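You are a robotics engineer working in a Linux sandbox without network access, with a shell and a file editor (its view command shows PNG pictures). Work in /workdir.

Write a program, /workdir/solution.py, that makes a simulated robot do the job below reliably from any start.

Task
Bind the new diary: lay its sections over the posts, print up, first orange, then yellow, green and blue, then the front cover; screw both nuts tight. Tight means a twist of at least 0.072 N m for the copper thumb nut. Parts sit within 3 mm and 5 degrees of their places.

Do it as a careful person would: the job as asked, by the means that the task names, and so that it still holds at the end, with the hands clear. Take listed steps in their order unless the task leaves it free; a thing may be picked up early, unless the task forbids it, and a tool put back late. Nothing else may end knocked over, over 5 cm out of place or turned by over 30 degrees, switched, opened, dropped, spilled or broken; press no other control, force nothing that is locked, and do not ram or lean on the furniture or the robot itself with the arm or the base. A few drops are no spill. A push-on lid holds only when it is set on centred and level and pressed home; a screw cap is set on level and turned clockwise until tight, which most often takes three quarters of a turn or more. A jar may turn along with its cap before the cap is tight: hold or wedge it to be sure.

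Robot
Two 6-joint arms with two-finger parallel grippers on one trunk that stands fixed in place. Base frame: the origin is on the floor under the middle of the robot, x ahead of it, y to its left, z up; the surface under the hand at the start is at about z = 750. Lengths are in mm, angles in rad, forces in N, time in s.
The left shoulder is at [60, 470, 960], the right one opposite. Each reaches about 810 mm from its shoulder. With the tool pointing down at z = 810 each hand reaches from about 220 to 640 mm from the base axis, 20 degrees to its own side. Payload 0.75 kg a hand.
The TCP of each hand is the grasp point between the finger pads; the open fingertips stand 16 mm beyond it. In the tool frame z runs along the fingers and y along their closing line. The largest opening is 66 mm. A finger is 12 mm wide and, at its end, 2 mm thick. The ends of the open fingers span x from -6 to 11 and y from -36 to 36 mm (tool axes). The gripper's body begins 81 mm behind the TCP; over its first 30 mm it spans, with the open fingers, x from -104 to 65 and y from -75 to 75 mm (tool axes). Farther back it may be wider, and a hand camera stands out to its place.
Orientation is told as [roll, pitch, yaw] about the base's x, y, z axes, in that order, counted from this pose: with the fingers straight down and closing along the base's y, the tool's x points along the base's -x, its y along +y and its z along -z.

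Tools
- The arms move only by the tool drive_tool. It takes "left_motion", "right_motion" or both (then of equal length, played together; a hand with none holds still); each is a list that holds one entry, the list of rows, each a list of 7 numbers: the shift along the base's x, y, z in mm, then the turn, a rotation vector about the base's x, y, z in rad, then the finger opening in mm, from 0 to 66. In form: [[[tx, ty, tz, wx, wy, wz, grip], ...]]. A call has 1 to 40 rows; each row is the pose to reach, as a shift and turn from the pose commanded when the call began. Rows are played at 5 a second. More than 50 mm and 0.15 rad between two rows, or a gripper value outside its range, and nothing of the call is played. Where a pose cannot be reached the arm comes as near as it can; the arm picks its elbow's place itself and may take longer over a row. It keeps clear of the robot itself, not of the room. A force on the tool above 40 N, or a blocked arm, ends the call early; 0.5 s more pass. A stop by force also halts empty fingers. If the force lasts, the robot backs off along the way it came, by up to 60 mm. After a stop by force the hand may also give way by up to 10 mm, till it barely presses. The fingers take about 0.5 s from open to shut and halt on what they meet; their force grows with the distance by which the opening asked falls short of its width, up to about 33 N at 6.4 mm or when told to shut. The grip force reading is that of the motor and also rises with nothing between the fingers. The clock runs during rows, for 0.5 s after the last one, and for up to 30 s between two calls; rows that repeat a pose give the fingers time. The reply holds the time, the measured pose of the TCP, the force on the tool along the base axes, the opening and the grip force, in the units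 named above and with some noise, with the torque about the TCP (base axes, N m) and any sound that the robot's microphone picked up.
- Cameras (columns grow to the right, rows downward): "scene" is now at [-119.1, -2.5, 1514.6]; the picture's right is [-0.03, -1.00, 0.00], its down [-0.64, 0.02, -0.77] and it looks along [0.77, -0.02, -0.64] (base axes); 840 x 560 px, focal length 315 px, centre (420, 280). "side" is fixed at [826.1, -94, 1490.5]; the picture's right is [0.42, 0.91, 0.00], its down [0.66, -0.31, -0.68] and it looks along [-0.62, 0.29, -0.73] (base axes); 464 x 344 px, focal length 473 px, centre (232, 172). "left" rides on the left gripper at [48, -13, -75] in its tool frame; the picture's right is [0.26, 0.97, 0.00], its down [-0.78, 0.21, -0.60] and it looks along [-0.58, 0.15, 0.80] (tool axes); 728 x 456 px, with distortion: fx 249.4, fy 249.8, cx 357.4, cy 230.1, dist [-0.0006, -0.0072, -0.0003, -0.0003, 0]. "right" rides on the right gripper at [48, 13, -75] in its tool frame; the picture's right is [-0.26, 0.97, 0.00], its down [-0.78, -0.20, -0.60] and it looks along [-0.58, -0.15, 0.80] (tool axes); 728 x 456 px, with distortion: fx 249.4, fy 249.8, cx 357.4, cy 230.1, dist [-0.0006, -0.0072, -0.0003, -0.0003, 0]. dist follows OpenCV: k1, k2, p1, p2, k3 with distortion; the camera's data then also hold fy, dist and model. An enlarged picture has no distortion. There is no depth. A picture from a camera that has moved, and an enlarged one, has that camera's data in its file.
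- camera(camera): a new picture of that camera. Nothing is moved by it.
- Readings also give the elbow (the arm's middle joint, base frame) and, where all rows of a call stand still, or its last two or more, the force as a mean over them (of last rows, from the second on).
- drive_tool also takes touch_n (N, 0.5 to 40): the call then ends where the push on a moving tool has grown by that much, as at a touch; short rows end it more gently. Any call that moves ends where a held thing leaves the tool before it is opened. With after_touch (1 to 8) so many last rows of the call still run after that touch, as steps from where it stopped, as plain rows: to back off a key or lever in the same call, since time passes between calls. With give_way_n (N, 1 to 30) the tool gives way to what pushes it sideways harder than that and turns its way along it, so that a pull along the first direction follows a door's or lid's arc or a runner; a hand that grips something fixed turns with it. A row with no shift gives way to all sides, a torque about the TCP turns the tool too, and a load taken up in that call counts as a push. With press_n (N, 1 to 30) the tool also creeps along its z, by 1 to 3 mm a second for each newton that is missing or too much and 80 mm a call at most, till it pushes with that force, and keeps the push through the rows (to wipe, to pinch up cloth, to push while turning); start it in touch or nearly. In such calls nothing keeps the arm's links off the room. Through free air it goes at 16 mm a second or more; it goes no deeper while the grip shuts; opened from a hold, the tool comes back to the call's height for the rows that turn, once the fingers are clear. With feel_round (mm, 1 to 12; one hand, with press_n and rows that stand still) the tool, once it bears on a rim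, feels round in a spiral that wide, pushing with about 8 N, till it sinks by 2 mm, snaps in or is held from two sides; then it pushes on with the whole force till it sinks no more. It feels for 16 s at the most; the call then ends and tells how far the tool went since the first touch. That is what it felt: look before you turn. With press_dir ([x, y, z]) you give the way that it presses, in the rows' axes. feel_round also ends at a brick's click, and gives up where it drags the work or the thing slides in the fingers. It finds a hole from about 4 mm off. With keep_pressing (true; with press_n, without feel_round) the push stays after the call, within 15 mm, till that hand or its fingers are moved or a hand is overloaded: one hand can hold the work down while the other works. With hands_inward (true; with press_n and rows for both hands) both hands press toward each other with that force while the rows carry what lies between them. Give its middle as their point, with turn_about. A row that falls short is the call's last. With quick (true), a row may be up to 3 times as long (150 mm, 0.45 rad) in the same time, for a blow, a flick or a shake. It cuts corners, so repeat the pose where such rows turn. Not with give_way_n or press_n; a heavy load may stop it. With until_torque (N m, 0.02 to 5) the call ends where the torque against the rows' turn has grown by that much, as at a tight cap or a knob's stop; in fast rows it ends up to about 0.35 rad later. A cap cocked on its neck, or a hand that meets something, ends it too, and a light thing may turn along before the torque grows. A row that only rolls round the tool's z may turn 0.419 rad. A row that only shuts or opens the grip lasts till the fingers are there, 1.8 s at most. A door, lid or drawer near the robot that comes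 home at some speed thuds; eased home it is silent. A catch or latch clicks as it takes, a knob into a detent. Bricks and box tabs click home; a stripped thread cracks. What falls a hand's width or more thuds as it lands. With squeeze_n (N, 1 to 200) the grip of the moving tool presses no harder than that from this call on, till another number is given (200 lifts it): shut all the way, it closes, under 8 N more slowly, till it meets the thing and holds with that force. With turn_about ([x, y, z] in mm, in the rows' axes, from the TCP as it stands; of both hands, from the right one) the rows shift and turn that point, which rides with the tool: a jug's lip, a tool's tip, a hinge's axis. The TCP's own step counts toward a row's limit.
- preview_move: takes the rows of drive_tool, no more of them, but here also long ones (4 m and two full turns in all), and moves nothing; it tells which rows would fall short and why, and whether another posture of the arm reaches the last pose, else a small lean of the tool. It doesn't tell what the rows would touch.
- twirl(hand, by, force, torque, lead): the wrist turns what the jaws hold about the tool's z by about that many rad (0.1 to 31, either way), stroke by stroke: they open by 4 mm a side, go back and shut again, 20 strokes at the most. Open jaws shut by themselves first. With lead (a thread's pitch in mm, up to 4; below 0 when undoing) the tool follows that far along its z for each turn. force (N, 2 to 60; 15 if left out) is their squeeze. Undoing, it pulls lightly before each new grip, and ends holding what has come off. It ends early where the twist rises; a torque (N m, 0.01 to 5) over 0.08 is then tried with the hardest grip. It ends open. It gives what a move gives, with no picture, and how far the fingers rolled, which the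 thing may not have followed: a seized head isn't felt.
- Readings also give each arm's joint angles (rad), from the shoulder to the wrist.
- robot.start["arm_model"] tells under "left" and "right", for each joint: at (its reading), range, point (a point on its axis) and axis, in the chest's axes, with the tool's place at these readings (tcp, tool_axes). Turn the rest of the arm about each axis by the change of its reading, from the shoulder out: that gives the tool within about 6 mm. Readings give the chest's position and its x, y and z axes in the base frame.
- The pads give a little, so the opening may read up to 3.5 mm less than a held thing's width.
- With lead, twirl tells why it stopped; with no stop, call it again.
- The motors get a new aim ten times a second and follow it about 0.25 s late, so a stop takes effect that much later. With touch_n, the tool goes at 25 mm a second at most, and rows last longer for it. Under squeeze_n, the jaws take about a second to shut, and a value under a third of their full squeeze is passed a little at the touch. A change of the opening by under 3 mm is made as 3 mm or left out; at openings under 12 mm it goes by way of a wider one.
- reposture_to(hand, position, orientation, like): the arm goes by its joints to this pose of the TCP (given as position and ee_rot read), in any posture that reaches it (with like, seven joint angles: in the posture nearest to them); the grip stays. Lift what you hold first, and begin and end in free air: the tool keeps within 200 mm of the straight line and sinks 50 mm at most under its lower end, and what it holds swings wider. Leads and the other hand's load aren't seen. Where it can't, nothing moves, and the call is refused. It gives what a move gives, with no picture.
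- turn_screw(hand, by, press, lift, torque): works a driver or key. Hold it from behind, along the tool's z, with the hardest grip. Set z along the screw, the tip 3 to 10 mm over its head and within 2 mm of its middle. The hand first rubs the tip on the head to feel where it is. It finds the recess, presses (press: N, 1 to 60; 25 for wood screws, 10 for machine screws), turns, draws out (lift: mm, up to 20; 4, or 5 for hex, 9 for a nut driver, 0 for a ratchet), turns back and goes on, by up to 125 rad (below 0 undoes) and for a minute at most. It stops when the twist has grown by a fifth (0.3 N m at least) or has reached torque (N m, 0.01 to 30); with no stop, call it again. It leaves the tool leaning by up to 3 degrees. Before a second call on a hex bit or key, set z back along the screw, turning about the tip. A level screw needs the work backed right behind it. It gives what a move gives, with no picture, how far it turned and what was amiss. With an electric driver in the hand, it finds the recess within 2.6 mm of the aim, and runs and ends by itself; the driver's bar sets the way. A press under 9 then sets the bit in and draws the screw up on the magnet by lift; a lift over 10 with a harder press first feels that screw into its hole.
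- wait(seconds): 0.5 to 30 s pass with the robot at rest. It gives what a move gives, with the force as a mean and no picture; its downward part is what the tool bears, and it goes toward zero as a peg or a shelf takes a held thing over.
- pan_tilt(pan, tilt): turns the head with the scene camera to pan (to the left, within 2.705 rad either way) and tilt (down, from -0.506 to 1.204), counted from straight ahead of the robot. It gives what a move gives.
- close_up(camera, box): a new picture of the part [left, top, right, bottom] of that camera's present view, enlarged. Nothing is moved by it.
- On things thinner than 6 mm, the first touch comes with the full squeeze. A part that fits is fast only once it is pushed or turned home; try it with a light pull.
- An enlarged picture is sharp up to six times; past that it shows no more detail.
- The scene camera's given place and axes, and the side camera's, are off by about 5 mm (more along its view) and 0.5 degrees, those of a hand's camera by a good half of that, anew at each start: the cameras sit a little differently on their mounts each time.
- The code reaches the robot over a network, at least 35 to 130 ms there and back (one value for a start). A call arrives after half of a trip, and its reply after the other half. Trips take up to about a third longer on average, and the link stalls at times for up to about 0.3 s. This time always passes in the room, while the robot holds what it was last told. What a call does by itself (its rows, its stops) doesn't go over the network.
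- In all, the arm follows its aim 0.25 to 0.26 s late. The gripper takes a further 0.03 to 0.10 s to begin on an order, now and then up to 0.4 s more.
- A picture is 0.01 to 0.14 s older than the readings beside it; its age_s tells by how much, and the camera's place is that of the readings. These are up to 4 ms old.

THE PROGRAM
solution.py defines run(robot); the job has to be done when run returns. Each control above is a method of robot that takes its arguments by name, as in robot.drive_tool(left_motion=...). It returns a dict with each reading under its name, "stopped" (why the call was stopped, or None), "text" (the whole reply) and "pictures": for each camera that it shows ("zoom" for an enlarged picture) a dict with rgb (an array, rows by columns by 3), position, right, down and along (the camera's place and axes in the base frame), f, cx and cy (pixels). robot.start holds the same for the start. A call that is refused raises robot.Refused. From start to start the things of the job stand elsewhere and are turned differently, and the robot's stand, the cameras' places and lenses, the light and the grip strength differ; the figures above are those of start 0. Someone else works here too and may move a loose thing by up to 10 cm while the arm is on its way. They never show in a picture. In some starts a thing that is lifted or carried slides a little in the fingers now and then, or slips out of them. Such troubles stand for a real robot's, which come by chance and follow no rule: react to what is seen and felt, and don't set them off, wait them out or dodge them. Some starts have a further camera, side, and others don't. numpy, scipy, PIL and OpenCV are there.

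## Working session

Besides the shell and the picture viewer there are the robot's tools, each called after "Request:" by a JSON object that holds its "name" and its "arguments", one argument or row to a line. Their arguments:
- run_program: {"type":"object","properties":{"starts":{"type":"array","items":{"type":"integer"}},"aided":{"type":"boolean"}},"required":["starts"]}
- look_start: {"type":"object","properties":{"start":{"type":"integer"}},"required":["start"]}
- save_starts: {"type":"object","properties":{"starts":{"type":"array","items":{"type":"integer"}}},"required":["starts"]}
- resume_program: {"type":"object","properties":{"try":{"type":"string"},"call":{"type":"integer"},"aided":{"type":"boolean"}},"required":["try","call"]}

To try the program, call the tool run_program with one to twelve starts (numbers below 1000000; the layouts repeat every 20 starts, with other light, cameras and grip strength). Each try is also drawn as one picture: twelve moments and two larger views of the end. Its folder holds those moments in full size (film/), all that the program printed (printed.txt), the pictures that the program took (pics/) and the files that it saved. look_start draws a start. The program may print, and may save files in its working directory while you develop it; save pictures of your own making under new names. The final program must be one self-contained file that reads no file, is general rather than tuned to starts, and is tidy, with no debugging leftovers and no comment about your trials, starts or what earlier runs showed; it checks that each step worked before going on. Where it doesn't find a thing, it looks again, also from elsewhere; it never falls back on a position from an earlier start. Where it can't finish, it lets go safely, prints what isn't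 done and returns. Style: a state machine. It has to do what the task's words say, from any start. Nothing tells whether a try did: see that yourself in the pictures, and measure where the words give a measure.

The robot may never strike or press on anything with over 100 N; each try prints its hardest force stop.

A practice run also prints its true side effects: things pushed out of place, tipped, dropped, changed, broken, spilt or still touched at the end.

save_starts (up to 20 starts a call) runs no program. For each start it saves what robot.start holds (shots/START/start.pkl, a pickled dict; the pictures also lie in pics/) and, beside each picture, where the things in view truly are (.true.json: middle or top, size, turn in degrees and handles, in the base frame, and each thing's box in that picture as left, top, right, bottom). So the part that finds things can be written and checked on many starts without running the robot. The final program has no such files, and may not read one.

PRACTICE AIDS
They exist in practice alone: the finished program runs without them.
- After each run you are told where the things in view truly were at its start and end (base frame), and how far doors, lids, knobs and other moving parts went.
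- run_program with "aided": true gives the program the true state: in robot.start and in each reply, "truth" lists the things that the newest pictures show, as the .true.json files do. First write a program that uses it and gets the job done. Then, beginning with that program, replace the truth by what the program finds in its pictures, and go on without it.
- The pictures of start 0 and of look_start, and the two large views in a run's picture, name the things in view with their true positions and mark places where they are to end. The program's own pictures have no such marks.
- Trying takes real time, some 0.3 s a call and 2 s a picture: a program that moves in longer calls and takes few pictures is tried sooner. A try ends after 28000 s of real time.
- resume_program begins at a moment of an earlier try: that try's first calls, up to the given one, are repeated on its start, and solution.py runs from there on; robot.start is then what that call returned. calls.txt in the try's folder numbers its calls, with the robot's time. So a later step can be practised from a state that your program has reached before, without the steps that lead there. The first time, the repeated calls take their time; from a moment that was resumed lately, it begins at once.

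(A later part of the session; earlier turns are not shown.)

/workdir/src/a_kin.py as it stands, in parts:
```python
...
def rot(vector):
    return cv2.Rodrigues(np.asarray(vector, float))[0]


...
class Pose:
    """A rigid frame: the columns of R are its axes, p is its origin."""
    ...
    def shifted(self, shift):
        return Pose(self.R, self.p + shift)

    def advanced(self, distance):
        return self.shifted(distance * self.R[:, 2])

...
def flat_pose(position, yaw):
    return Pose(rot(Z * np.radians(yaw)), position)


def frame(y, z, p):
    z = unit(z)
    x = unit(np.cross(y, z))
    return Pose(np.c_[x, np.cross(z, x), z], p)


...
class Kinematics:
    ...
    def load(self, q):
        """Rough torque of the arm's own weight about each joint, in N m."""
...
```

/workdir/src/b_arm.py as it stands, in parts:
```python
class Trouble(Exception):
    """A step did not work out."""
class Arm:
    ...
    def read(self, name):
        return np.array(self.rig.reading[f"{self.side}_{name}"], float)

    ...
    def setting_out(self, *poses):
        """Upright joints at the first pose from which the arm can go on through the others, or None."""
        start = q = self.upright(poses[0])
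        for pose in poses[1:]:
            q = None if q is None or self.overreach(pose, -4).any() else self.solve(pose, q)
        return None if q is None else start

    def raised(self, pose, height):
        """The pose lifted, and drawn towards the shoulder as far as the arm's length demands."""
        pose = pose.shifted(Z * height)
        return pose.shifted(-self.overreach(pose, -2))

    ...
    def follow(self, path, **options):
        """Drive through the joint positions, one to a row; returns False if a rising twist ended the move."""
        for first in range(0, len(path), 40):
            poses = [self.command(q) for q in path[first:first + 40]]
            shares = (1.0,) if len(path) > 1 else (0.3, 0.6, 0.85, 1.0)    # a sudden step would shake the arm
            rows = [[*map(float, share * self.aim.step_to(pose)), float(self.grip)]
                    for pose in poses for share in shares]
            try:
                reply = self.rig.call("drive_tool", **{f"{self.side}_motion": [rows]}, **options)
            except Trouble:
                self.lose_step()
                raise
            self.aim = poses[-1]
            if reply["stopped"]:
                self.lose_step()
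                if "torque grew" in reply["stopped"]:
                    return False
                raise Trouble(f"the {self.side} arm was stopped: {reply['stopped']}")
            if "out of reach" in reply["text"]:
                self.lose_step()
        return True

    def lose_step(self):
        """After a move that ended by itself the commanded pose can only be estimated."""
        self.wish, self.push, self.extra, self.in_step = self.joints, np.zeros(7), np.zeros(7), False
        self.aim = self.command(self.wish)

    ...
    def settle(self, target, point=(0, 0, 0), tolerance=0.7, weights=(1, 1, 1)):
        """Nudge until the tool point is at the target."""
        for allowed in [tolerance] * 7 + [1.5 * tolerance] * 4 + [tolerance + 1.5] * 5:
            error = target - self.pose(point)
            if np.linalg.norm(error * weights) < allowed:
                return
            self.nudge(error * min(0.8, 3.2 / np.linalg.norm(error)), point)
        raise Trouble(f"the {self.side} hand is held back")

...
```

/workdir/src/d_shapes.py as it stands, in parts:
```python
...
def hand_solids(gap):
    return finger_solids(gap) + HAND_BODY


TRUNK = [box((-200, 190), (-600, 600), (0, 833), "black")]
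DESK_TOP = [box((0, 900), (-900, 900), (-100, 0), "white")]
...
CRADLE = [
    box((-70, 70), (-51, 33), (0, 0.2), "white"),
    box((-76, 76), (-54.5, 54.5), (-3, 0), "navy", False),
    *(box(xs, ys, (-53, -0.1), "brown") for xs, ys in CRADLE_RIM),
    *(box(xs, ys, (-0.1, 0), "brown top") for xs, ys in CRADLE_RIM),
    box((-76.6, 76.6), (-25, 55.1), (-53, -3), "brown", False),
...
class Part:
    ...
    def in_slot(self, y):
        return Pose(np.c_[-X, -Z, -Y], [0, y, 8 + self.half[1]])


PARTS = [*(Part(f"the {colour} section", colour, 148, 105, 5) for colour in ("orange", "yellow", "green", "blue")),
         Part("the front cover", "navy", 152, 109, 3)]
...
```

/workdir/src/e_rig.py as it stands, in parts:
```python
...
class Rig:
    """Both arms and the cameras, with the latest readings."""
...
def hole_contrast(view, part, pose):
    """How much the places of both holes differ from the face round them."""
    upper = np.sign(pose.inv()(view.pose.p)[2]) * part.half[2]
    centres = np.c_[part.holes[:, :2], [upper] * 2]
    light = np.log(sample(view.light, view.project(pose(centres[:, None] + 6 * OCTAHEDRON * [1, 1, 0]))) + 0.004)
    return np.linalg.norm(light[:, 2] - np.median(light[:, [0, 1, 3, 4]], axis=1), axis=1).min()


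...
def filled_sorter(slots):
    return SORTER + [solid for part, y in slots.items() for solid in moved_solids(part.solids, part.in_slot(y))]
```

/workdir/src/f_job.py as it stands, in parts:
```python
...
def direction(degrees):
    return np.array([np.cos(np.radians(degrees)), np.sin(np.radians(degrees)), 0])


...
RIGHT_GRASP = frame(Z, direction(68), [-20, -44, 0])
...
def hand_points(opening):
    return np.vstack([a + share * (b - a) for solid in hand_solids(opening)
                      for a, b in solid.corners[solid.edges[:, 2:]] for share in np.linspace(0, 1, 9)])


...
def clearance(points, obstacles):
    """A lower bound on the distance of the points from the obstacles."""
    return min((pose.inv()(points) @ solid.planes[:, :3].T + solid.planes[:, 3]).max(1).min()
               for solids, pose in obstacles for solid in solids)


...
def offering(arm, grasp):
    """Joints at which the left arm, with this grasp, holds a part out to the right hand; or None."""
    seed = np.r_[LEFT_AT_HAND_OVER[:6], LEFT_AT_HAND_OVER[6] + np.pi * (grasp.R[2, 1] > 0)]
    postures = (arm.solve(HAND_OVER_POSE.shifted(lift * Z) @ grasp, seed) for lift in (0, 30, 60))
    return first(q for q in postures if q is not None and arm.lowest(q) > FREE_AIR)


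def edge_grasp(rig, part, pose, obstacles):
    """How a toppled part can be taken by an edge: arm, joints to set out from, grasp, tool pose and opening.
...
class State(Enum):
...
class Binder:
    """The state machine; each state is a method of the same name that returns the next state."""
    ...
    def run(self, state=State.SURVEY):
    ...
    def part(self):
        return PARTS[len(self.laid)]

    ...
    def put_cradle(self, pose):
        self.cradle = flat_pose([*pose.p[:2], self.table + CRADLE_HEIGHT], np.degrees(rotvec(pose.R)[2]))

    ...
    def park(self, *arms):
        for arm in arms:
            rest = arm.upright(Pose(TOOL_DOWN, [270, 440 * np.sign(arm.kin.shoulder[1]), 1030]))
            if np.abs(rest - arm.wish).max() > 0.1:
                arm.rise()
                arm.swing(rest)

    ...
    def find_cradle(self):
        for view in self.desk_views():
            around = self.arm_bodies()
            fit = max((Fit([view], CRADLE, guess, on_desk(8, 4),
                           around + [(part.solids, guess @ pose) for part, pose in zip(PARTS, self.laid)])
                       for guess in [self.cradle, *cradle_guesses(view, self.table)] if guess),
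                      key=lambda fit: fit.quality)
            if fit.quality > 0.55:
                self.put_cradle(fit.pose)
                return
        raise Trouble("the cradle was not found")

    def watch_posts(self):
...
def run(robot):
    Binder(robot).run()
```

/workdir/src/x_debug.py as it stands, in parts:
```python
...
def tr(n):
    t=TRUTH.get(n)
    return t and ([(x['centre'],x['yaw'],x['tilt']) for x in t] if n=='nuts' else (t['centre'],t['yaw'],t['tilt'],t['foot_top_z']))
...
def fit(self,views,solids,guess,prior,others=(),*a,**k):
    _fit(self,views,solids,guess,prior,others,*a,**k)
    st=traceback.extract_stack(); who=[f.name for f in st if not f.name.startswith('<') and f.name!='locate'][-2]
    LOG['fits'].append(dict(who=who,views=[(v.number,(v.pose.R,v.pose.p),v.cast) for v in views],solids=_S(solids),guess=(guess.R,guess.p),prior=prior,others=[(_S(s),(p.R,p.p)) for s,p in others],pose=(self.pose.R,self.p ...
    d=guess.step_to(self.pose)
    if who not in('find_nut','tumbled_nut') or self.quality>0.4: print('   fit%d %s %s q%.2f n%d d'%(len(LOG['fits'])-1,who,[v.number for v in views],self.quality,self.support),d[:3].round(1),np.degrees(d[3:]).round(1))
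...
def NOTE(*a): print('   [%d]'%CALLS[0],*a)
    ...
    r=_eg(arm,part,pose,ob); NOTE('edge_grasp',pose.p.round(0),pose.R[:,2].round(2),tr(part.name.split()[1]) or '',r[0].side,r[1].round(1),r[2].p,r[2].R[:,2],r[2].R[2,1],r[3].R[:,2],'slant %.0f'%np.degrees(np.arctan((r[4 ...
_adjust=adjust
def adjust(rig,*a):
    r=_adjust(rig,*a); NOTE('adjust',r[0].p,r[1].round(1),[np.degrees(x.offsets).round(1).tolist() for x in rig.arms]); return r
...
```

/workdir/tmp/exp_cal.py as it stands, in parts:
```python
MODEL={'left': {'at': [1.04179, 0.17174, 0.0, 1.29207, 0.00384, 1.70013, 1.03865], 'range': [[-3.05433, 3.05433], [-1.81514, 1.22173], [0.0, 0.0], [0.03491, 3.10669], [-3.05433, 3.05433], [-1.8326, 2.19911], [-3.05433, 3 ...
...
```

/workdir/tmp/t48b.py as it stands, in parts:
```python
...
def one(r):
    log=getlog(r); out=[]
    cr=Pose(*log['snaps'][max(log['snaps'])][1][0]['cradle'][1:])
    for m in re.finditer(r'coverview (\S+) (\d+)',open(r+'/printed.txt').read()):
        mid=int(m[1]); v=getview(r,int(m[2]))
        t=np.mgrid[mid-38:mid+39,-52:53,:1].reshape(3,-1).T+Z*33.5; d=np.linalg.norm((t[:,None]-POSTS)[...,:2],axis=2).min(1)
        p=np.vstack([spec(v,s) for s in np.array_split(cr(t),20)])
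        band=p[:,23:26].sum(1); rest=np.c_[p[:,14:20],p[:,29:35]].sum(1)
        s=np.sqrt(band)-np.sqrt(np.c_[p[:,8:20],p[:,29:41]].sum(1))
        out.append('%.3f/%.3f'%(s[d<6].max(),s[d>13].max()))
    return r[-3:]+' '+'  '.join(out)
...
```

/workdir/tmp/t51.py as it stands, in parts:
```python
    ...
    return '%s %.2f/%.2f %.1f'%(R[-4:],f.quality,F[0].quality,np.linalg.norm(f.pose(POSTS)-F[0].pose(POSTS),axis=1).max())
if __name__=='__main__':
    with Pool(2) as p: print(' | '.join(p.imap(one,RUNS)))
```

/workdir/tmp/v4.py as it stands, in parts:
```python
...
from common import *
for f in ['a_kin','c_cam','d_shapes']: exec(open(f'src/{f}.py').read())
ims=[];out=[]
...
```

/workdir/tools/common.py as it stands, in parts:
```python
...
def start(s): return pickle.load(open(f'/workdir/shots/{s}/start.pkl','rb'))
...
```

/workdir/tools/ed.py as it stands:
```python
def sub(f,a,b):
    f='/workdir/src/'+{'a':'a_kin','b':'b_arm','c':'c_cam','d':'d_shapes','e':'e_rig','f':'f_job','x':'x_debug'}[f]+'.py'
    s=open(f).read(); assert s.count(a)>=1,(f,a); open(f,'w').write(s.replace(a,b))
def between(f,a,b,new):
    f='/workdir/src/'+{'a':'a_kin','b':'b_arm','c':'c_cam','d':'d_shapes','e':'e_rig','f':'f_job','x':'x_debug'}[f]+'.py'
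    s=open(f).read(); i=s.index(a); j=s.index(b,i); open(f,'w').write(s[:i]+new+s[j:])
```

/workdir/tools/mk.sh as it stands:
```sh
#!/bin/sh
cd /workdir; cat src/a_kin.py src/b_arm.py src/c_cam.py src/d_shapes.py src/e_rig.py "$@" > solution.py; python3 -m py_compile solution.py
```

View /workdir/tmp/m.png

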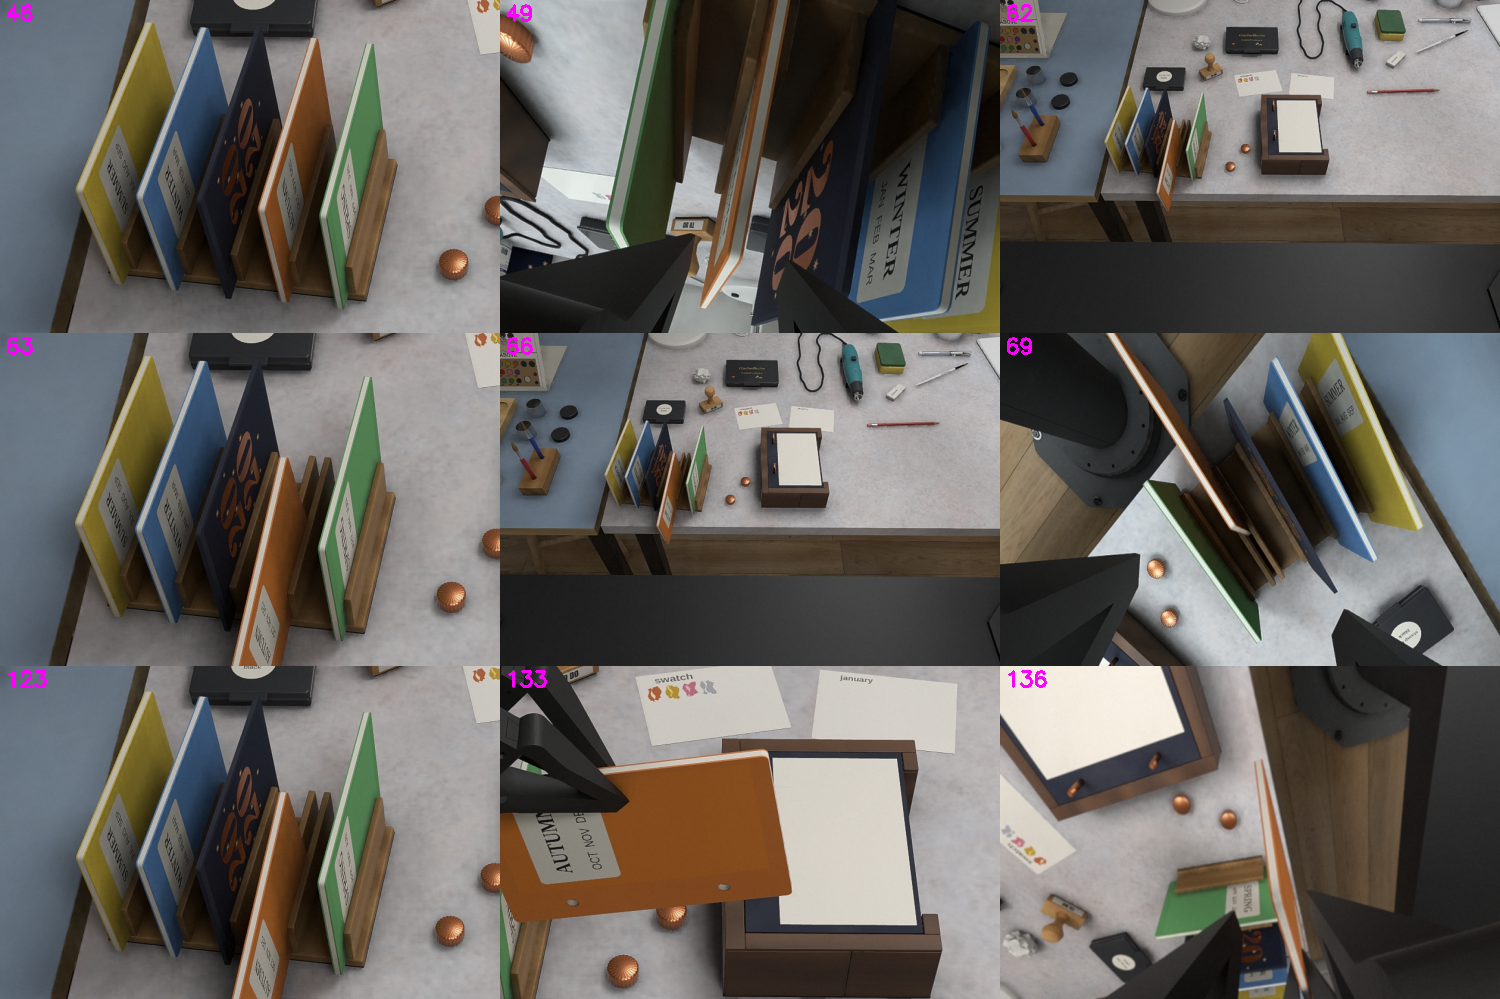

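```bash
cd /workdir; grep -H "left the tool" runs/*/printed.txt | grep -v "^.*\[[0-9]*\] drive_tool" | sed 's/the commanded pose.*//; s/printed.txt//; s/runs\///; s/ arm was stopped: stopped in//; s/the held thing left the tool//' | cut -c1-100; echo; grep -H "does not hold" runs/*/printed.txt | sed 's/printed.txt//; s/runs\///' | cut -c1-110 | grep -v nut | head -20; cat tools/model.py tools/snap.py; cat tmp/exp_cal.py | cut -c1-200
```

```text
022_start2/:the right row 12 (right hand): ; 
024_start2/:the right row 5 (right hand): ; 
030_start25/:PICK_NUT: the right row 9 (right hand): ; 
030_start31/:TIGHTEN: the right row 8 (right hand): ; 
042_start107/:PICK_NUT: the right row 4 (right hand): ; 
044_start169/:TROUBLE the right row 3 (right hand): ; 
045_start203/:FETCH: the left row 5 (left hand): ; 
046_start302/:<run_path>.Trouble: the left row 9 (left hand): ; 
047_start324/:FETCH: the left row 9 (left hand): ; 
049_start402/:PASS_NUT: the right row 16 (right hand): ; 
049_start403/:PICK_NUT: the left row 5 (left hand): ; 
053_start416/:FETCH: the left row 4 (left hand): ; 
053_start416/:PICK_NUT: the left row 7 (left hand): ; 
053_start416/:RECOVER: the right row 6 (right hand): ; 
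053_start417/:RECOVER: the right row 14 (right hand): ; 
055_start411/:SET_NUT: the right row 14 (right hand): ; 
055_start411/:PICK_NUT: the right row 5 (right hand): ; 
055_start424/:SET_NUT: the right row 6 (right hand): ; 
060_start436/:PICK_NUT: the right row 7 (right hand): ; 
060_start436/:PICK_NUT: the left row 5 (left hand): ; 
060_start436/:PICK_NUT: the right row 8 (right hand): ; 
060_start441/:FETCH: the left row 1 (left hand): ; 
066_start1017/:PICK_NUT: the right row 9 (right hand): ; 
066_start1018/:FETCH: the left row 9 (left hand): ; 
069_start1024/:SET_NUT: the right row 5 (right hand): ; 
069_start1025/:PICK_NUT: the right row 9 (right hand): ; 
069_start1025/:PICK_NUT: the left row 6 (left hand): ; 
069_start1025/:PICK_NUT: the right row 8 (right hand): ; 
069_start1026/:FETCH: the left row 5 (left hand): ; 

047_start325/:FETCH: the left hand does not hold the orange section
"""model.py START : print a MODEL line for resumed experiments"""
import pickle,json,sys,numpy as np
m=pickle.load(open(f'/workdir/shots/{sys.argv[1]}/start.pkl','rb'))['arm_model']
print('\nMODEL=%r'%json.loads(json.dumps(m,default=lambda a:np.asarray(a).tolist())))
"""snap.py RUN CALL : write tmp/snap.py holding the job state at that call"""
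import sys,glob,pickle,zlib,base64
run=sorted(glob.glob(f'/workdir/runs/*{sys.argv[1]}'))[-1]; S=pickle.load(open(run+'/log.pkl','rb'))['snaps']
if len(sys.argv)<3: print({k:v[0] for k,v in S.items()})
else:
    n=int(sys.argv[2]); open('/workdir/tmp/snap.py','w').write('\nSNAP=%r\n'%base64.b64encode(zlib.compress(pickle.dumps((n,S[n]))))); print(run,n,S[n][0])

MODEL={'left': {'at': [1.04179, 0.17174, 0.0, 1.29207, 0.00384, 1.70013, 1.03865], 'range': [[-3.05433, 3.05433], [-1.81514, 1.22173], [0.0, 0.0], [0.03491, 3.10669], [-3.05433, 3.05433], [-1.8326, 2.
MOST_SETBACKS=1
_settle0=Arm.settle
def _settle1(self,*a,**k):
    try: return _settle0(self,*a,**k)
    finally: say(self,'settled'); NOTE('aim-read',(self.aim.p-self.read_pose.p).round(1),'extra',self.extra*1000,'q',self.joints)
Arm.settle=_settle1
def _run(robot):
    robot.start['arm_model']=MODEL; job=Binder(robot)
    Binder.thread=lambda self: State.FINISH
    job.run()
```

```bash
cd /workdir; cat src/a_kin.py | sed -n 1,137p; python3 - <<'E'
import json
for t in json.load(open('/workdir/shots/1026/pics/000_scene.true.json')) if False else []: pass
import glob
f=glob.glob('/workdir/shots/1026/**/*scene*.true.json',recursive=True); print(f)
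d=json.load(open(f[0])); d=d if isinstance(d,list) else d.get('things',d)
for t in d: print({k:v for k,v in t.items() if k in('name','centre','yaw','tilt')})
E
```

```text
"""Binds the diary: four sections and the front cover go over the posts, then both thumb nuts are screwed tight.

Things are located by fitting their shapes to pictures. The arms' joint readings are first calibrated against the
cradle. `Binder` is the state machine. Lengths are in mm, angles in rad unless said otherwise.
"""
from contextlib import suppress
from enum import Enum, auto
from functools import cache

import cv2
import numpy as np
from scipy.optimize import least_squares, linear_sum_assignment
from scipy.spatial import ConvexHull
from scipy.spatial.transform import Rotation

X, Y, Z = np.eye(3)
OCTAHEDRON = np.r_[np.eye(3), -np.eye(3)]
TOOL_DOWN = np.diag([-1.0, 1.0, -1.0])


# ---------------------------------------------------------------- geometry

def unit(v):
    v = np.asarray(v, float)
    return v / np.linalg.norm(v, axis=-1, keepdims=True)


def rot(vector):
    return cv2.Rodrigues(np.asarray(vector, float))[0]


def rotvec(matrix):
    return Rotation.from_matrix(matrix).as_rotvec()


class Pose:
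    """A rigid frame: the columns of R are its axes, p is its origin."""

    def __init__(self, R=None, p=None):
        self.R = np.eye(3) if R is None else np.array(R, float)
        self.p = np.zeros(3) if p is None else np.array(p, float)

    def __matmul__(self, other):
        return Pose(self.R @ other.R, self.R @ other.p + self.p)

    def __call__(self, points):
        return np.asarray(points, float) @ self.R.T + self.p

    def inv(self):
        return Pose(self.R.T, -self.R.T @ self.p)

    def shifted(self, shift):
        return Pose(self.R, self.p + shift)

    def advanced(self, distance):
        return self.shifted(distance * self.R[:, 2])

    def turned(self, vector, about=None):
        about = self.p if about is None else np.asarray(about, float)
        turn = rot(vector)
        return Pose(turn @ self.R, about + turn @ (self.p - about))

    def step_to(self, other):
        return np.r_[other.p - self.p, rotvec(other.R @ self.R.T)]

    def stepped(self, step):
        return Pose(rot(step[3:6]) @ self.R, self.p + step[:3])


def flat_pose(position, yaw):
    return Pose(rot(Z * np.radians(yaw)), position)


def frame(y, z, p):
    z = unit(z)
    x = unit(np.cross(y, z))
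    return Pose(np.c_[x, np.cross(z, x), z], p)


# ---------------------------------------------------------------- arms

LONGEST_STRETCH = 598.0    # from shoulder to wrist, with the elbow still a little bent
FREE_AIR = 890.0           # nothing on the desk stands higher


class Kinematics:
    """Forward and inverse kinematics from the arm model that the robot reports."""

    def __init__(self, model, chest):
        self.at = np.array(model["at"])
        self.low, self.high = np.array(model["range"]).T
        self.points = chest(model["point"])
        self.axes = np.array(model["axis"]) @ chest.R.T
        self.joints = [i for i in range(7) if self.high[i] > self.low[i]]
        axes = model["tool_axes"]
        self.tool = chest @ frame(axes[1], axes[2], model["tcp"])
        self.shoulder = self.points[1]
        self.hand_length = np.linalg.norm(self.tool.p - self.points[5])

    def chain(self, q):
        link, points, axes = Pose(), self.points.copy(), np.zeros((7, 3))
        for i in self.joints:
            points[i], axes[i] = link(self.points[i]), link.R @ unit(self.axes[i])
            link = link.turned(axes[i] * (q[i] - self.at[i]), points[i])
        return link @ self.tool, points, axes

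    def forward(self, q):
        return self.chain(q)[0]

    def jacobian(self, q):
        pose, points, axes = self.chain(q)
        return pose, np.c_[np.cross(axes, pose.p - points), axes].T

    def inverse(self, goal, seed, margin=0.05):
        """Joint angles near the seed that reach the goal, or None."""
        q = np.array(seed, float)
        weight = np.array([1, 1, 1, 200, 200, 200.0])
        for _ in range(80):
            pose, jacobian = self.jacobian(q)
            error = pose.step_to(goal) * weight
            if np.linalg.norm(error) < 0.02:
                return q
            jacobian = jacobian * weight[:, None]
            step = jacobian.T @ np.linalg.solve(jacobian @ jacobian.T + 25 * np.eye(6), error)
            q += step * min(1.0, 0.3 / np.abs(step).max())
            q[self.joints] = np.clip(q, self.low + margin, self.high - margin)[self.joints]
        return None

    def load(self, q):
        """Rough torque of the arm's own weight about each joint, in N m."""
        tool, points, axes = self.chain(q)
        torque = np.zeros(7)
        for last, mass, centre in ((1, 0.8, (points[1] + points[3]) / 2), (3, 0.7, (points[3] + points[5]) / 2),
                                   (6, 0.8, tool([-10, 0, -120]))):
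            arm = (centre - points)[:last + 1] / 1000
            torque[:last + 1] += 9.81 * mass * (arm[:, 0] * axes[:last + 1, 1] - arm[:, 1] * axes[:last + 1, 0])
        return torque
['/workdir/shots/1026/pics/000_scene.true.json']
{'name': 'orange diary section', 'centre': [420.0, 137.0, 810.0], 'yaw': -97.0, 'tilt': 90}
{'name': 'yellow diary section', 'centre': [434.0, 250.0, 810.0], 'yaw': -97.0, 'tilt': 90}
{'name': 'green diary section', 'centre': [416.0, 99.0, 810.0], 'yaw': -97.0, 'tilt': 90}
{'name': 'blue diary section', 'centre': [429.0, 212.0, 810.0], 'yaw': -97.0, 'tilt': 90}
{'name': 'front cover', 'centre': [425.0, 175.0, 812.0], 'yaw': 83.0, 'tilt': 90}
{'name': 'copper thumb nut', 'centre': [429.0, 3.0, 755.0], 'yaw': -152.0, 'tilt': 0}
{'name': 'copper thumb nut', 'centre': [382.0, 34.0, 755.0], 'yaw': 89.0, 'tilt': 0}
{'name': 'letter sorter', 'centre': [425.0, 175.0, 770.0], 'yaw': -97.0, 'tilt': 0}
{'name': 'back cover', 'centre': [455.0, -97.0, 816.0], 'yaw': -90.0, 'tilt': 0}
{'name': 'binding cradle', 'centre': [455.0, -96.0, 776.0], 'yaw': -90.0, 'tilt': 0}
{'name': 'red travel brush', 'centre': [427.0, 448.0, 811.0], 'yaw': -90.0, 'tilt': 0}
{'name': 'blue travel brush', 'centre': [483.0, 448.0, 811.0], 'yaw': -90.0, 'tilt': 0}
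{'name': 'brush holder', 'centre': [455.0, 448.0, 753.0], 'yaw': -90.0, 'tilt': 0}
{'name': 'ink pad lid', 'centre': [634.0, 200.0, 765.0]}
{'name': 'ink pad', 'centre': [635.0, 200.0, 756.0], 'yaw': -90.0, 'tilt': 0}
{'name': 'rubber stamp', 'centre': [660.0, 90.0, 781.0], 'yaw': -59.0, 'tilt': 0}
```

```bash
cd /workdir; grep -h "fit.* fetch " runs/06[0-9]_*/printed.txt | awk '{for(i=1;i<=NF;i++) if($i ~ /^q[0-9]/) print substr($i,2,3)}' | sort | uniq -c; grep -h "edge_grasp" runs/*/printed.txt | cut -c1-260 | tail -8; sed -n '/^class Fit/,$p' src/c_cam.py
```

```text
      2 0.4
     37 0.5
     27 0.6
     15 0.7
     29 0.8
     23 0.9
   [254] edge_grasp [455. 168. 807.] [ 0.   -0.88  0.48] ([454.0, 169.0, 805.0], 90.0, 61, [758.0, 853.0]) left [ 1.2  0.   0.   2.4 -1.8  0.9 -0.3] [ 65. -14.   0.] [-0.91  0.42  0.  ] 1.0 [ 0.91 -0.2  -0.37] slant 0
   [373] edge_grasp [455. 326. 772.] [0.   0.55 0.83] ([454.0, 327.0, 771.0], 90.0, 34, [740.0, 802.0]) left [ 0.1 -0.3  0.   2.6  1.4  0.5  0.5] [65. 14.  0.] [-0.98  0.17  0.  ] -1.0000000000000002 [ 0.55 -0.54 -0.64] slant 56
   [473] edge_grasp [445. 149. 792.] [-0.  0. -1.] ([444.0, 150.0, 791.0], -98.0, 180, [790.0, 793.0]) left [ 1.3  0.7  0.   1.3 -1.   1.8 -2.6] [ 67. -14.   0.] [-0.57  0.82  0.  ] 1.0 [ 0.62  0.67 -0.41] slant 24
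   [223] edge_grasp [420. 135. 807.] [-0.13 -0.9   0.42] ([419.0, 135.0, 805.0], 83.0, 61, [758.0, 853.0]) left [ 1.2 -0.   0.   2.1 -1.1  0.9  2.1] [ 65. -14.   0.] [-0.77  0.64  0.  ] -1.0 [ 0.76 -0.1  -0.64] slant 16
   [382] edge_grasp [418. 123. 791.] [ 0.  0. -1.] ([418.0, 126.0, 791.0], -92.0, 180, [790.0, 793.0]) left [ 1.3  0.7  0.   1.2 -0.9  1.7 -2.6] [ 67. -42.   0.] [-0.77  0.64  0.  ] 1.0 [ 0.67  0.52 -0.53] slant 32
   [196] edge_grasp [406.  74. 807.] [-0.06 -0.9   0.43] ([405.0, 69.0, 805.0], 87.0, 61, [758.0, 853.0]) left [ 1.3  0.1  0.   2.  -1.1  0.9  2.3] [ 65. -14.   0.] [-0.77  0.64  0.  ] -1.0 [ 0.78 -0.18 -0.59] slant 8
   [299] edge_grasp [413. 220. 776.] [0.02 0.66 0.75] ([413.0, 217.0, 776.0], 90.0, 41, [738.0, 814.0]) left [ 1.  -0.2  0.   2.5 -1.7  0.5 -1.7] [65. 42.  0.] [-1.   -0.09  0.  ] -1.0 [ 0.75 -0.39 -0.54] slant 40
   [383] edge_grasp [402.  46. 792.] [ 0.    0.01 -1.  ] ([402.0, 44.0, 791.0], -92.0, 180, [790.0, 793.0]) left [ 1.4  0.8  0.   1.  -0.8  1.6 -2.9] [ 67. -42.   0.] [-0.91  0.42  0.  ] 1.0 [ 0.71  0.3  -0.64] slant 40
class Fit:
    """The pose of a body that best explains its edges in the views, near a guess with a known spread."""

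    def __init__(self, views, solids, guess, prior, others=(), spacing=5.0):
        self.views, self.solids, self.others, self.spacing = views, solids, others, spacing
        self.guess, self.stiffness = guess, np.linalg.inv(prior)
        self.pose, self.quality, self.support, self.covariance = guess, 0.0, 0.0, prior
        results = [self.refine(pose, (5.0, 3.0, 2.5)) for pose in self.search(prior)]
        if results:
            results.append(self.refine(guess, (2.5, 2.5, 2.5)))
            _, self.pose, self.quality, self.support, self.covariance = max(results, key=lambda r: r[0])

    def outlines(self, pose, thinning=1.0):
        return [Outline(view, self.solids, pose, self.others, self.spacing * thinning) for view in self.views]

    def search(self, prior):
        """Coarse to fine random search on blurred colour masks; returns the best few distinct poses."""
        random = np.random.default_rng(0)
        outlines = self.outlines(self.guess)
        thinning = max(1.0, sum(len(o.points) for o in outlines) / 160)
        slopes = np.vstack([o.slopes(self.guess) for o in outlines])
        if len(slopes) < 6:
            return []
        metric = slopes.T @ slopes / len(slopes)
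        roam = np.sqrt(np.trace(metric @ prior))
        kept, scatter = np.zeros((1, 6)), 1.5 * prior
        for scale in [s for s in (12.0, 8.0, 5.0, 5.0, 3.0, 3.0, 2.0) if s < max(0.6 * roam, 2.5)]:
            steps = np.vstack([kept, kept[random.integers(len(kept), size=1800)]
                               + random.standard_normal((1800, 6)) @ np.linalg.cholesky(scatter).T])
            turns = Rotation.from_rotvec(steps[:, 3:]).as_matrix() @ self.guess.R
            outlines = self.outlines(self.guess.stepped(kept[0]), thinning)
            score = sum(o.contrast(turns, self.guess.p + steps[:, :3], scale) for o in outlines)
            score = score / max(sum(len(o.points) for o in outlines), 1)
            steps = steps[np.argsort(0.002 * np.sum(steps @ self.stiffness * steps, axis=1) - score)]
            kept = []
            while len(steps) and len(kept) < 16:
                kept.append(steps[0])
                apart = steps - steps[0]
                steps = steps[np.sum(apart @ metric * apart, axis=1) > (0.8 * scale) ** 2]
            kept, scatter = np.array(kept), np.linalg.inv(4 * self.stiffness + 8 * metric / scale ** 2)
        return [self.guess.stepped(step) for step in kept[:2]]

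    def refine(self, pose, widths):
        """Robust least squares on the edges, to a fraction of a pixel."""
        for width in widths:
            outlines = self.outlines(pose)
            slopes = np.vstack([o.slopes(pose) for o in outlines])
            offsets, clear = np.hstack([o.measure(pose, width) for o in outlines])
            trust = clear * np.where(np.hstack([o.plain for o in outlines]), 1.0, 0.3)
            away, step = self.guess.step_to(pose), np.zeros(6)
            for tolerance in (width, 1.5, 1.0, 0.7, 0.7):
                weight = 0.5 * trust / (1 + ((offsets - slopes @ step) / tolerance) ** 2) ** 2
                normal = slopes.T @ (weight[:, None] * slopes) + self.stiffness
                step = np.linalg.solve(normal, slopes.T @ (weight * offsets) - self.stiffness @ away)
            pose = pose.stepped(step)
        support = np.sum(clear * ramp(np.abs(offsets - slopes @ step), 1.6, 0.8))
        away = self.guess.step_to(pose)
        quality = support / max(len(offsets), 6)
        return quality - 0.002 * away @ self.stiffness @ away, pose, quality, support, np.linalg.inv(normal)
```

```bash
cd /workdir; cat > tmp/t_edge.py <<'E'
import pickle,sys,time,types
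import numpy as np
np.set_printoptions(precision=2,suppress=True,linewidth=170)
src=''.join(open(f'/workdir/src/{n}.py').read() for n in('a_kin','b_arm','c_cam','d_shapes','e_rig','f_job'))
exec(src)
class R: start=pickle.load(open('/workdir/shots/1026/start.pkl','rb'))
rig=Rig(R); part=PARTS[0]
sorter=flat_pose([425,175,750],-7)
slots={PARTS[1]:76.,PARTS[2]:-76.,PARTS[3]:38.,PARTS[4]:0.}
pose=sorter@part.in_slot(-21).shifted(-76*X)
things=[(filled_sorter(slots),sorter),(CRADLE,flat_pose([455,-96,803],0)),(TRUNK,Pose()),(DESK_TOP,Pose(None,750*Z))]
if __name__=='__main__':
  for x,y in((65,-42),(50,-43),(35,-43),(20,-43)):
    for angle in (170,155,140,125,110,95):
      out=[]
      for side in (-1,1):
        g=frame(side*Z,direction(angle),[x,y,0]); tool=pose@g; ready=tool.advanced(-45); arm=rig.left
        out.append((offering(arm,g) is not None,round(clearance(g(hand_points(26)),[(hand_solids(26),RIGHT_GRASP)])),round(clearance(tool(hand_points(16)),things)),
          arm.setting_out(arm.raised(ready,130),ready,tool,arm.raised(tool,100),arm.raised(tool,200)) is not None))
      print(x,y,angle,out)
  try: print(edge_grasp(rig,part,pose,things)[1:3])
  except Trouble as t: print(t)
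E
python3 tmp/t_edge.py
```

```text
65 -42 170 [(True, 60, -20, True), (True, 59, -59, True)]
65 -42 155 [(True, 50, -7, True), (True, 45, -35, True)]
65 -42 140 [(True, 19, 11, True), (True, 28, -8, True)]
65 -42 125 [(True, -15, 35, True), (True, 12, 26, True)]
65 -42 110 [(True, -19, 52, True), (True, -4, 49, True)]
65 -42 95 [(True, -19, 44, True), (True, -4, 41, True)]
50 -43 170 [(True, 45, -5, True), (True, 44, -45, True)]
50 -43 155 [(True, 36, -2, True), (True, 38, -30, True)]
50 -43 140 [(True, 5, 12, True), (True, 20, -7, True)]
50 -43 125 [(True, -23, 36, True), (True, 3, 27, True)]
50 -43 110 [(True, -17, 42, True), (True, -10, 34, True)]
50 -43 95 [(True, -17, 32, True), (True, -11, 27, True)]
35 -43 170 [(True, 30, 5, True), (True, 29, -31, True)]
35 -43 155 [(True, 22, 3, True), (True, 27, -25, True)]
35 -43 140 [(True, -8, 20, True), (True, 13, -7, True)]
35 -43 125 [(True, -24, 23, True), (True, -5, 16, True)]
35 -43 110 [(True, -12, 27, True), (True, -16, 19, True)]
35 -43 95 [(True, -19, 19, True), (True, -16, 15, True)]
20 -43 170 [(True, 15, 8, True), (True, 14, -16, True)]
20 -43 155 [(True, 8, 8, True), (True, 12, -20, True)]
20 -43 140 [(True, -22, 8, True), (True, 5, 1, True)]
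20 -43 125 [(True, -20, 8, True), (True, -13, 7, True)]
20 -43 110 [(True, -14, 12, True), (True, -22, 5, True)]
20 -43 95 [(True, -30, 8, True), (True, -21, 2, True)]
(array([ 1.44, -0.18,  0.  ,  2.18, -0.97,  1.11,  1.77]), <__main__.Pose object at 0x7f8bca4bef30>)
```

```bash
cd /workdir; PYTHONPATH=tools python3 - <<'E'
from ed import *
sub('b','''            if reply["stopped"]:
                self.lose_step()
''','''            if reply["stopped"]:
                for arm in self.rig.arms:
                    arm.lose_step()
''')
sub('b','''        for allowed in [tolerance] * 7 + [1.5 * tolerance] * 4 + [tolerance + 1.5] * 5:
            error = target - self.pose(point)
            if np.linalg.norm(error * weights) < allowed:
                return
''','''        astray = np.linalg.norm(target - self.pose(point)) + 10
        for allowed in [tolerance] * 7 + [1.5 * tolerance] * 4 + [tolerance + 1.5] * 5:
            error = target - self.pose(point)
            if np.linalg.norm(error * weights) < allowed:
                return
            if np.linalg.norm(error) > astray:
                self.lose_step()
                break
''')
sub('f','''                self.put_cradle(fit.pose)
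                return
        raise Trouble("the cradle was not found")''','''                self.put_cradle(fit.pose)
                self.park(self.right, self.left)
                return
        raise Trouble("the cradle was not found")''')
sub('x','''_adjust=adjust
''','''_fp=fallen_part
def fallen_part(views,part,*a):
    r=_fp(views,part,*a); NOTE('fallen',r.p.round(0),r.R.round(2).tolist(),'holes %.2f %.2f'%(hole_contrast(views[-1],part,r),hole_contrast(views[-1],part,r@Pose(rot(X*np.pi)))),tr(part.name.split()[1]) or ''); return r
_adjust=adjust
''')
E
python3 tools/model.py 1026 > tmp/exp_cal.py; cat >> tmp/exp_cal.py <<'E'
MOST_SETBACKS=2
def _run(robot):
    robot.start['arm_model']=MODEL; job=Binder(robot); CALLS[0]=4
    Binder.thread=lambda self: State.FINISH
    job.run()
E
tools/mk.sh src/f_job.py src/x_debug.py tmp/exp_cal.py; head -8 runs/069_start1026/calls.txt
```

```text
1 0.8 s reposture_to
2 5.5 s drive_tool
3 6.3 s reposture_to
4 9.5 s drive_tool
5 10.9 s pan_tilt
6 11.0 s camera
7 11.2 s camera
8 11.3 s camera
```

Request:
{"name": "resume_program", "arguments": {
  "try": "069_start1026",
  "call": 4
}}

```text
start 1026: the program ran to its end; ended at 245 s after 89 calls; force stops 0; side effects: none; picture: runs/072_start1026/film.png
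truly, at the start (base frame, mm): orange diary section middle [420.0, 137.0, 810.0], turned -97.0 degrees; yellow diary section middle [434.0, 250.0, 810.0], turned -97.0 degrees; green diary section middle [416.0, 99.0, 810.0], turned -97.0 degrees; blue diary section middle [429.0, 212.0, 810.0], turned -97.0 degrees; front cover middle [425.0, 175.0, 812.0], turned 83.0 degrees; copper thumb nut middle [429.0, 3.0, 755.0], turned -152.0 degrees; copper thumb nut middle [382.0, 34.0, 755.0], turned 89.0 degrees; letter sorter middle [425.0, 175.0, 770.0], turned -97.0 degrees; back cover middle [455.0, -97.0, 816.0], turned -90.0 degrees; binding cradle middle [455.0, -96.0, 776.0], turned -90.0 degrees; red travel brush middle [427.0, 448.0, 811.0], turned -90.0 degrees; blue travel brush middle [483.0, 448.0, 811.0], turned -90.0 degrees; brush holder middle [455.0, 448.0, 753.0], turned -90.0 degrees; ink pad lid middle [634.0, 200.0, 765.0], turned to -0.0 degrees (shut 0.0, open 175.0); ink pad middle [635.0, 200.0, 756.0], turned -90.0 degrees; rubber stamp middle [660.0, 90.0, 781.0], turned -59.0 degrees
truly, at the end (base frame, mm): orange diary section middle [454.0, -96.0, 805.0], turned -90.0 degrees; yellow diary section middle [434.0, 250.0, 810.0], turned -72.0 degrees; green diary section middle [416.0, 99.0, 810.0], turned -92.0 degrees; blue diary section middle [429.0, 212.0, 810.0], turned -90.0 degrees; front cover middle [425.0, 176.0, 813.0], turned 83.0 degrees; copper thumb nut middle [429.0, 3.0, 755.0], turned -152.0 degrees; copper thumb nut middle [382.0, 34.0, 755.0], turned 89.0 degrees; red travel brush middle [427.0, 448.0, 811.0], turned -90.0 degrees; blue travel brush middle [483.0, 448.0, 811.0], turned -90.0 degrees; brush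 holder middle [455.0, 448.0, 753.0], turned -90.0 degrees; mixing dish middle [435.0, 553.0, 748.0], turned -90.0 degrees; letter sorter middle [425.0, 175.0, 770.0], turned -97.0 degrees; water pot lid middle [570.0, 438.0, 745.0], turned -90.0 degrees; steel water pot middle [570.0, 513.0, 757.0], turned -90.0 degrees; pencil middle [605.0, -370.0, 754.0], turned -87.0 degrees; back cover middle [454.0, -98.0, 816.0], turned -90.0 degrees
truly, parts that move: ink pad lid turns from 0 (shut) to 175 (open) degrees: -0 at the start, -0 to -0 on the way, -0 at the end; paint tin lid turns from 0 (shut) to 115 (open) degrees: -0 at the start, -0 to -0 on the way, -0 at the end
```

```bash
cd /workdir; grep -v "tell_slots\|__init__" runs/072_start1026/printed.txt | cut -c1-230 | head -50
```

```text
== [4] survey t=10
   fit0 find_cradle [9] q0.93 n192 d [ 1.  -1.1  0.3] [-0.  -0.1 -0.1]
   fit1 find_cradle [9] q0.92 n191 d [ 1.  -1.1  0.3] [-0.  -0.1  4.8]
   [9] cradle [451.  -91.1 803. ] -0.1 
== [9] calibrate t=11
   [46] adjust [ 453.33 -100.87  803.16] [0.4 0.9 0.8 1.4 2.4 1.8 1.  1.9 0.9 0.9 0.9 1.3 0.6 2.1 1.7 1.3 1.2] [[0.3, 0.2, 0.0, 0.3, 0.3, 1.0, 0.3], [0.1, -0.4, 0.0, -0.1, -0.2, -1.4, -0.9]]
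== [46] choose t=112
== [46] fetch t=112
   fit19 find_sorter [47] q0.80 n293 d [-0.6  1.2  0. ] [-0.  -0.   0.8]
   fit20 find_sorter [47] q0.60 n216 d [4.2 3.9 0. ] [ 0.  -0.  -3.2]
   fit21 find_sorter [47] q0.81 n292 d [34.2 11.1  0.2] [-0.   0.  -7.2]
   fit67 find_sorter [48] q0.85 n1018 d [0.  0.1 0.6] [ 0.1 -0.  -0. ]
   fit68 fetch [48] q0.98 n209 d [0.1 0.  0.1] [ 0. -0. -0.]
   fit69 fetch [51] q0.63 n92 d [ 0.   0.3 -0.1] [-0. -0.  0.]
   [52] settle left [-0.43  0.1  -0.18] calls 0 Fz 1.8
   [53] settle left [-0.6  -0.01 -0.2 ] calls 0 Fz 2.9
   [54] grasp left 4.0 30.3
   [56] drive_tool: ['stopped in row 5 (left hand): the held thing left the tool; the commanded pose is now the measured one'] stopped in row 5 (left hand): the held thing left the tool; the commanded pose is now the measured one
FETCH: the left arm was stopped: stopped in row 5 (left hand): the held thing left the tool; the commanded pose is now the measured one
== [56] recover t=143
   fit70 find_cradle [62] q0.94 n195 d [ 0.1  0.1 -0. ] [-0. -0. -0.]
   fit71 find_cradle [62] q0.94 n195 d [ 3.4 -0.8 -0. ] [-0.  -0.  -0.3]
   fit72 find_cradle [62] q0.94 n195 d [ 3.4 -0.8 -0. ] [-0.  -0.   4.7]
   [62] cradle [ 453.4 -100.8  803.2] -0.3 
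== [62] choose t=154
== [62] fetch t=154
   fit73 find_sorter [63] q0.60 n216 d [-0.2 -0.3 -0.1] [-0.1 -0.   0. ]
   fit74 find_sorter [63] q0.18 n66 d [0.  1.3 0. ] [-0.   0.   0.9]
   fit75 find_sorter [63] q0.15 n49 d [7.8 4.1 0. ] [-0.   0.  -2.8]
   fit76 find_sorter [63] q0.30 n109 d [  1.6 -29.2   0. ] [ -0.    0.  -11.1]
   fit77 find_sorter [64] q0.53 n630 d [0.  0.1 0.4] [ 0. -0. -0.]
   fit78 find_sorter [64] q0.53 n633 d [-0.   0.1  0.4] [ 0. -0. -0.]
   fit79 fetch [64] q0.02 n3 d [-1.  -0.2 -0.1] [ 0.3 -0.   0. ]
   fit80 fetch [64] q0.93 n213 d [ 3.4 30.8  5. ] [-23.5   0.6  -1.6]
== [64] retrieve t=154
   fit81 fallen_part [67] q0.92 n200 d [-2.6  2.5  0.6] [ 1.5 -2.8  0.1]
   [67] fallen [406. 157. 835.] [[-0.99, -0.05, -0.11], [0.13, -0.44, -0.89], [-0.01, -0.9, 0.44]] holes 0.74 0.03 
   [67] edge_grasp [406. 157. 835.] [-0.11 -0.89  0.44]  left [ 1.1 -0.1  0.   2.2 -0.6  0.5  1.6] [65. 42.  0.] [-0.57  0.82  0.  ] -1.0 [ 0.54 -0.3  -0.79] slant 8
   [70] settle left [-0.74  0.12  0.46] calls 0 Fz 2.9
   [71] settle left [-0.35  0.17 -0.32] calls 0 Fz 4.2
   [72] grasp left 4.4 29.2
== [74] hand_over t=189
   fit82 hand_over [76] q0.94 n230 d [-0.2 -2.5 -0.2] [ 2.   0.6 -0. ]
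   fit83 hand_over [80] q0.54 n144 d [ 0.2 -0.2 -0.1] [ 0.  -0.3  0.2]
   fit84 hand_over [80] q0.59 n158 d [ 0.2 -0.4 -0.6] [ 0.  -0.3  0.1]
   [81] settle right [-0.   -0.15  1.11] calls 0 Fz 3.2
   [82] settle right [-0.43 -0.03  0.59] calls 0 Fz 4.3
   [83] grasp right 4.0 29.4
== [85] finish t=213
Not done: the orange section is not on the posts; the yellow section is not on the posts; the green section is not on the posts; the blue section is not on the posts; the front cover is not on the posts; the near nut is not on its
```

```bash
cd /workdir; python3 tools/snap.py 072_start1026 62; cat > tmp/exp_a.py <<'E'
MOST_SETBACKS=3
def experiment(job):
    for a in job.rig.arms: a.lose_step()
    Binder.thread=lambda self: State.FINISH
    job.run(State.FETCH)
E
tools/mk.sh src/f_job.py src/x_debug.py tmp/snap.py tmp/exp_a.py
```

```text
/workdir/runs/072_start1026 62 fetch
```

Request:
{"name": "resume_program", "arguments": {
  "try": "069_start1026",
  "call": 61
}}

```text
start 1026: the program ran to its end; ended at 230 s after 30 calls; force stops 0; side effects: bind orange on the floor; picture: runs/073_start1026/film.png
truly, at the start (base frame, mm): orange diary section middle [420.0, 137.0, 810.0], turned -97.0 degrees; yellow diary section middle [434.0, 250.0, 810.0], turned -97.0 degrees; green diary section middle [416.0, 99.0, 810.0], turned -97.0 degrees; blue diary section middle [429.0, 212.0, 810.0], turned -97.0 degrees; front cover middle [425.0, 175.0, 812.0], turned 83.0 degrees; copper thumb nut middle [429.0, 3.0, 755.0], turned -152.0 degrees; copper thumb nut middle [382.0, 34.0, 755.0], turned 89.0 degrees; letter sorter middle [425.0, 175.0, 770.0], turned -97.0 degrees; back cover middle [455.0, -97.0, 816.0], turned -90.0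 degrees; binding cradle middle [455.0, -96.0, 776.0], turned -90.0 degrees; red travel brush middle [427.0, 448.0, 811.0], turned -90.0 degrees; blue travel brush middle [483.0, 448.0, 811.0], turned -90.0 degrees; brush holder middle [455.0, 448.0, 753.0], turned -90.0 degrees; ink pad lid middle [634.0, 200.0, 765.0], turned to -0.0 degrees (shut 0.0, open 175.0); ink pad middle [635.0, 200.0, 756.0], turned -90.0 degrees; rubber stamp middle [660.0, 90.0, 781.0], turned -59.0 degrees
truly, at the end (base frame, mm): orange diary section middle [57.0, 256.0, 33.0], turned -103.0 degrees; yellow diary section middle [434.0, 250.0, 810.0], turned 83.0 degrees; green diary section middle [416.0, 99.0, 810.0], turned 83.0 degrees; blue diary section middle [429.0, 212.0, 810.0], turned 83.0 degrees; front cover middle [425.0, 175.0, 812.0], turned -96.0 degrees; copper thumb nut middle [429.0, 3.0, 755.0], turned -152.0 degrees; copper thumb nut middle [382.0, 34.0, 755.0], turned 89.0 degrees; red travel brush middle [427.0, 448.0, 811.0], turned -90.0 degrees; blue travel brush middle [483.0, 448.0, 811.0], turned -90.0 degrees; brush holder middle [455.0, 448.0, 753.0], turned -90.0 degrees; mixing dish middle [435.0, 553.0, 748.0], turned -90.0 degrees; letter sorter middle [425.0, 174.0, 770.0], turned -97.0 degrees; water pot lid middle [570.0, 438.0, 745.0], turned -90.0 degrees; steel water pot middle [570.0, 513.0, 757.0], turned -90.0 degrees; pencil middle [605.0, -370.0, 754.0], turned -87.0 degrees; back cover middle [455.0, -97.0, 816.0], turned -90.0 degrees
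truly, parts that move: ink pad lid turns from 0 (shut) to 175 (open) degrees: -0 at the start, -0 to -0 on the way, -0 at the end; paint tin lid turns from 0 (shut) to 115 (open) degrees: -0 at the start, -0 to -0 on the way, -0 at the end
```

```bash
cd /workdir; grep -v "tell_slots\|__init__" runs/073_start1026/printed.txt | cut -c1-230 | head -50
```

```text
== [62] fetch t=155
   fit0 find_sorter [63] q0.68 n248 d [-0.3 -0.4 -0.1] [-0.1 -0.   0.1]
   fit1 find_sorter [63] q0.68 n247 d [-0.7  1.   0.1] [-0.  -0.   0.8]
   fit2 find_sorter [63] q0.68 n247 d [-3.1  3.9  0.1] [-0.  -0.  -3.2]
   fit3 find_sorter [63] q0.68 n246 d [34.1 -9.1  0.2] [-0.  -0.   8.8]
   fit4 find_sorter [64] q0.68 n812 d [0.1 0.2 0.3] [0.1 0.  0. ]
   fit5 fetch [64] q0.10 n21 d [0.2 0.1 0. ] [0.  0.  0.2]
   fit6 fetch [64] q0.54 n108 d [2.  2.6 0.6] [ 1.  -0.1  3.3]
   fit7 fetch [68] q0.36 n59 d [0.  0.7 0. ] [-0.4  0.  -0.7]
   fit8 fetch [68] q0.47 n77 d [-0.   0.7 -0.2] [-1.3  0.1 -0.9]
   [69] settle left [-1.38 -0.23  0.01] calls 0 Fz 2.0
   [70] settle left [-0.55 -0.42  0.17] calls 0 Fz 3.8
   [71] grasp left 4.2 30.0
== [73] hand_over t=179
   fit9 hand_over [75] q0.29 n86 d [0.4 1.5 8.4] [-9.6  0.4  0.6]
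   fit10 hand_over [75] q0.43 n106 d [-0.1 36.3  2.7] [-8.3  0.5  1.7]
   fit11 hand_over [79] q0.18 n44 d [-1. -0. -0.] [ 0.  -0.8 -0.5]
   fit12 hand_over [79] q0.17 n30 d [-1.1 -0.   0. ] [-0.  -0.7 -3.9]
HAND_OVER: the orange section is not where it was expected
== [79] recover t=194
== [81] hand_over t=201
   fit13 hand_over [83] q0.14 n43 d [ 0.  -2.4  0.7] [-0.2  0.2  0.1]
   fit14 hand_over [83] q0.23 n61 d [ 0.2 11.2 -0.9] [-8.8 -5.9  1.8]
HAND_OVER: the orange section is not where it was expected
== [83] recover t=202
== [84] hand_over t=204
   fit15 hand_over [86] q0.15 n45 d [ 0.  -2.2  0.7] [-0.1  0.1  0.1]
   fit16 hand_over [86] q0.38 n105 d [ 0.2 13.3  6.5] [-11.1   0.2  -0.4]
HAND_OVER: the orange section is not where it was expected
== [86] finish t=206
   [89] drive_tool: ['heard: thud'] None
Not done: the orange section is not on the posts; the yellow section is not on the posts; the green section is not on the posts; the blue section is not on the posts; the front cover is not on the posts; the near nut is not on its
   memory 259 cpu 11 real 262
                                                                                                                                                                                                                                      
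```

```bash
cd /workdir; sed -i 's/job.run(State.FETCH)/job.run(State.RETRIEVE)/; s/MOST_SETBACKS=3/MOST_SETBACKS=0/' tmp/exp_a.py; tools/mk.sh src/f_job.py src/x_debug.py tmp/snap.py tmp/exp_a.py; for f in runs/0[56][0-9]_*/printed.txt; do awk '/^== .* fetch/{n=1} /fit.* fetch /{ if(n==1){print substr($4,2,3)}; n=0}' $f; done | sort | uniq -c
```

```text
      1 0.5
      6 0.6
     32 0.7
     78 0.8
     85 0.9
```

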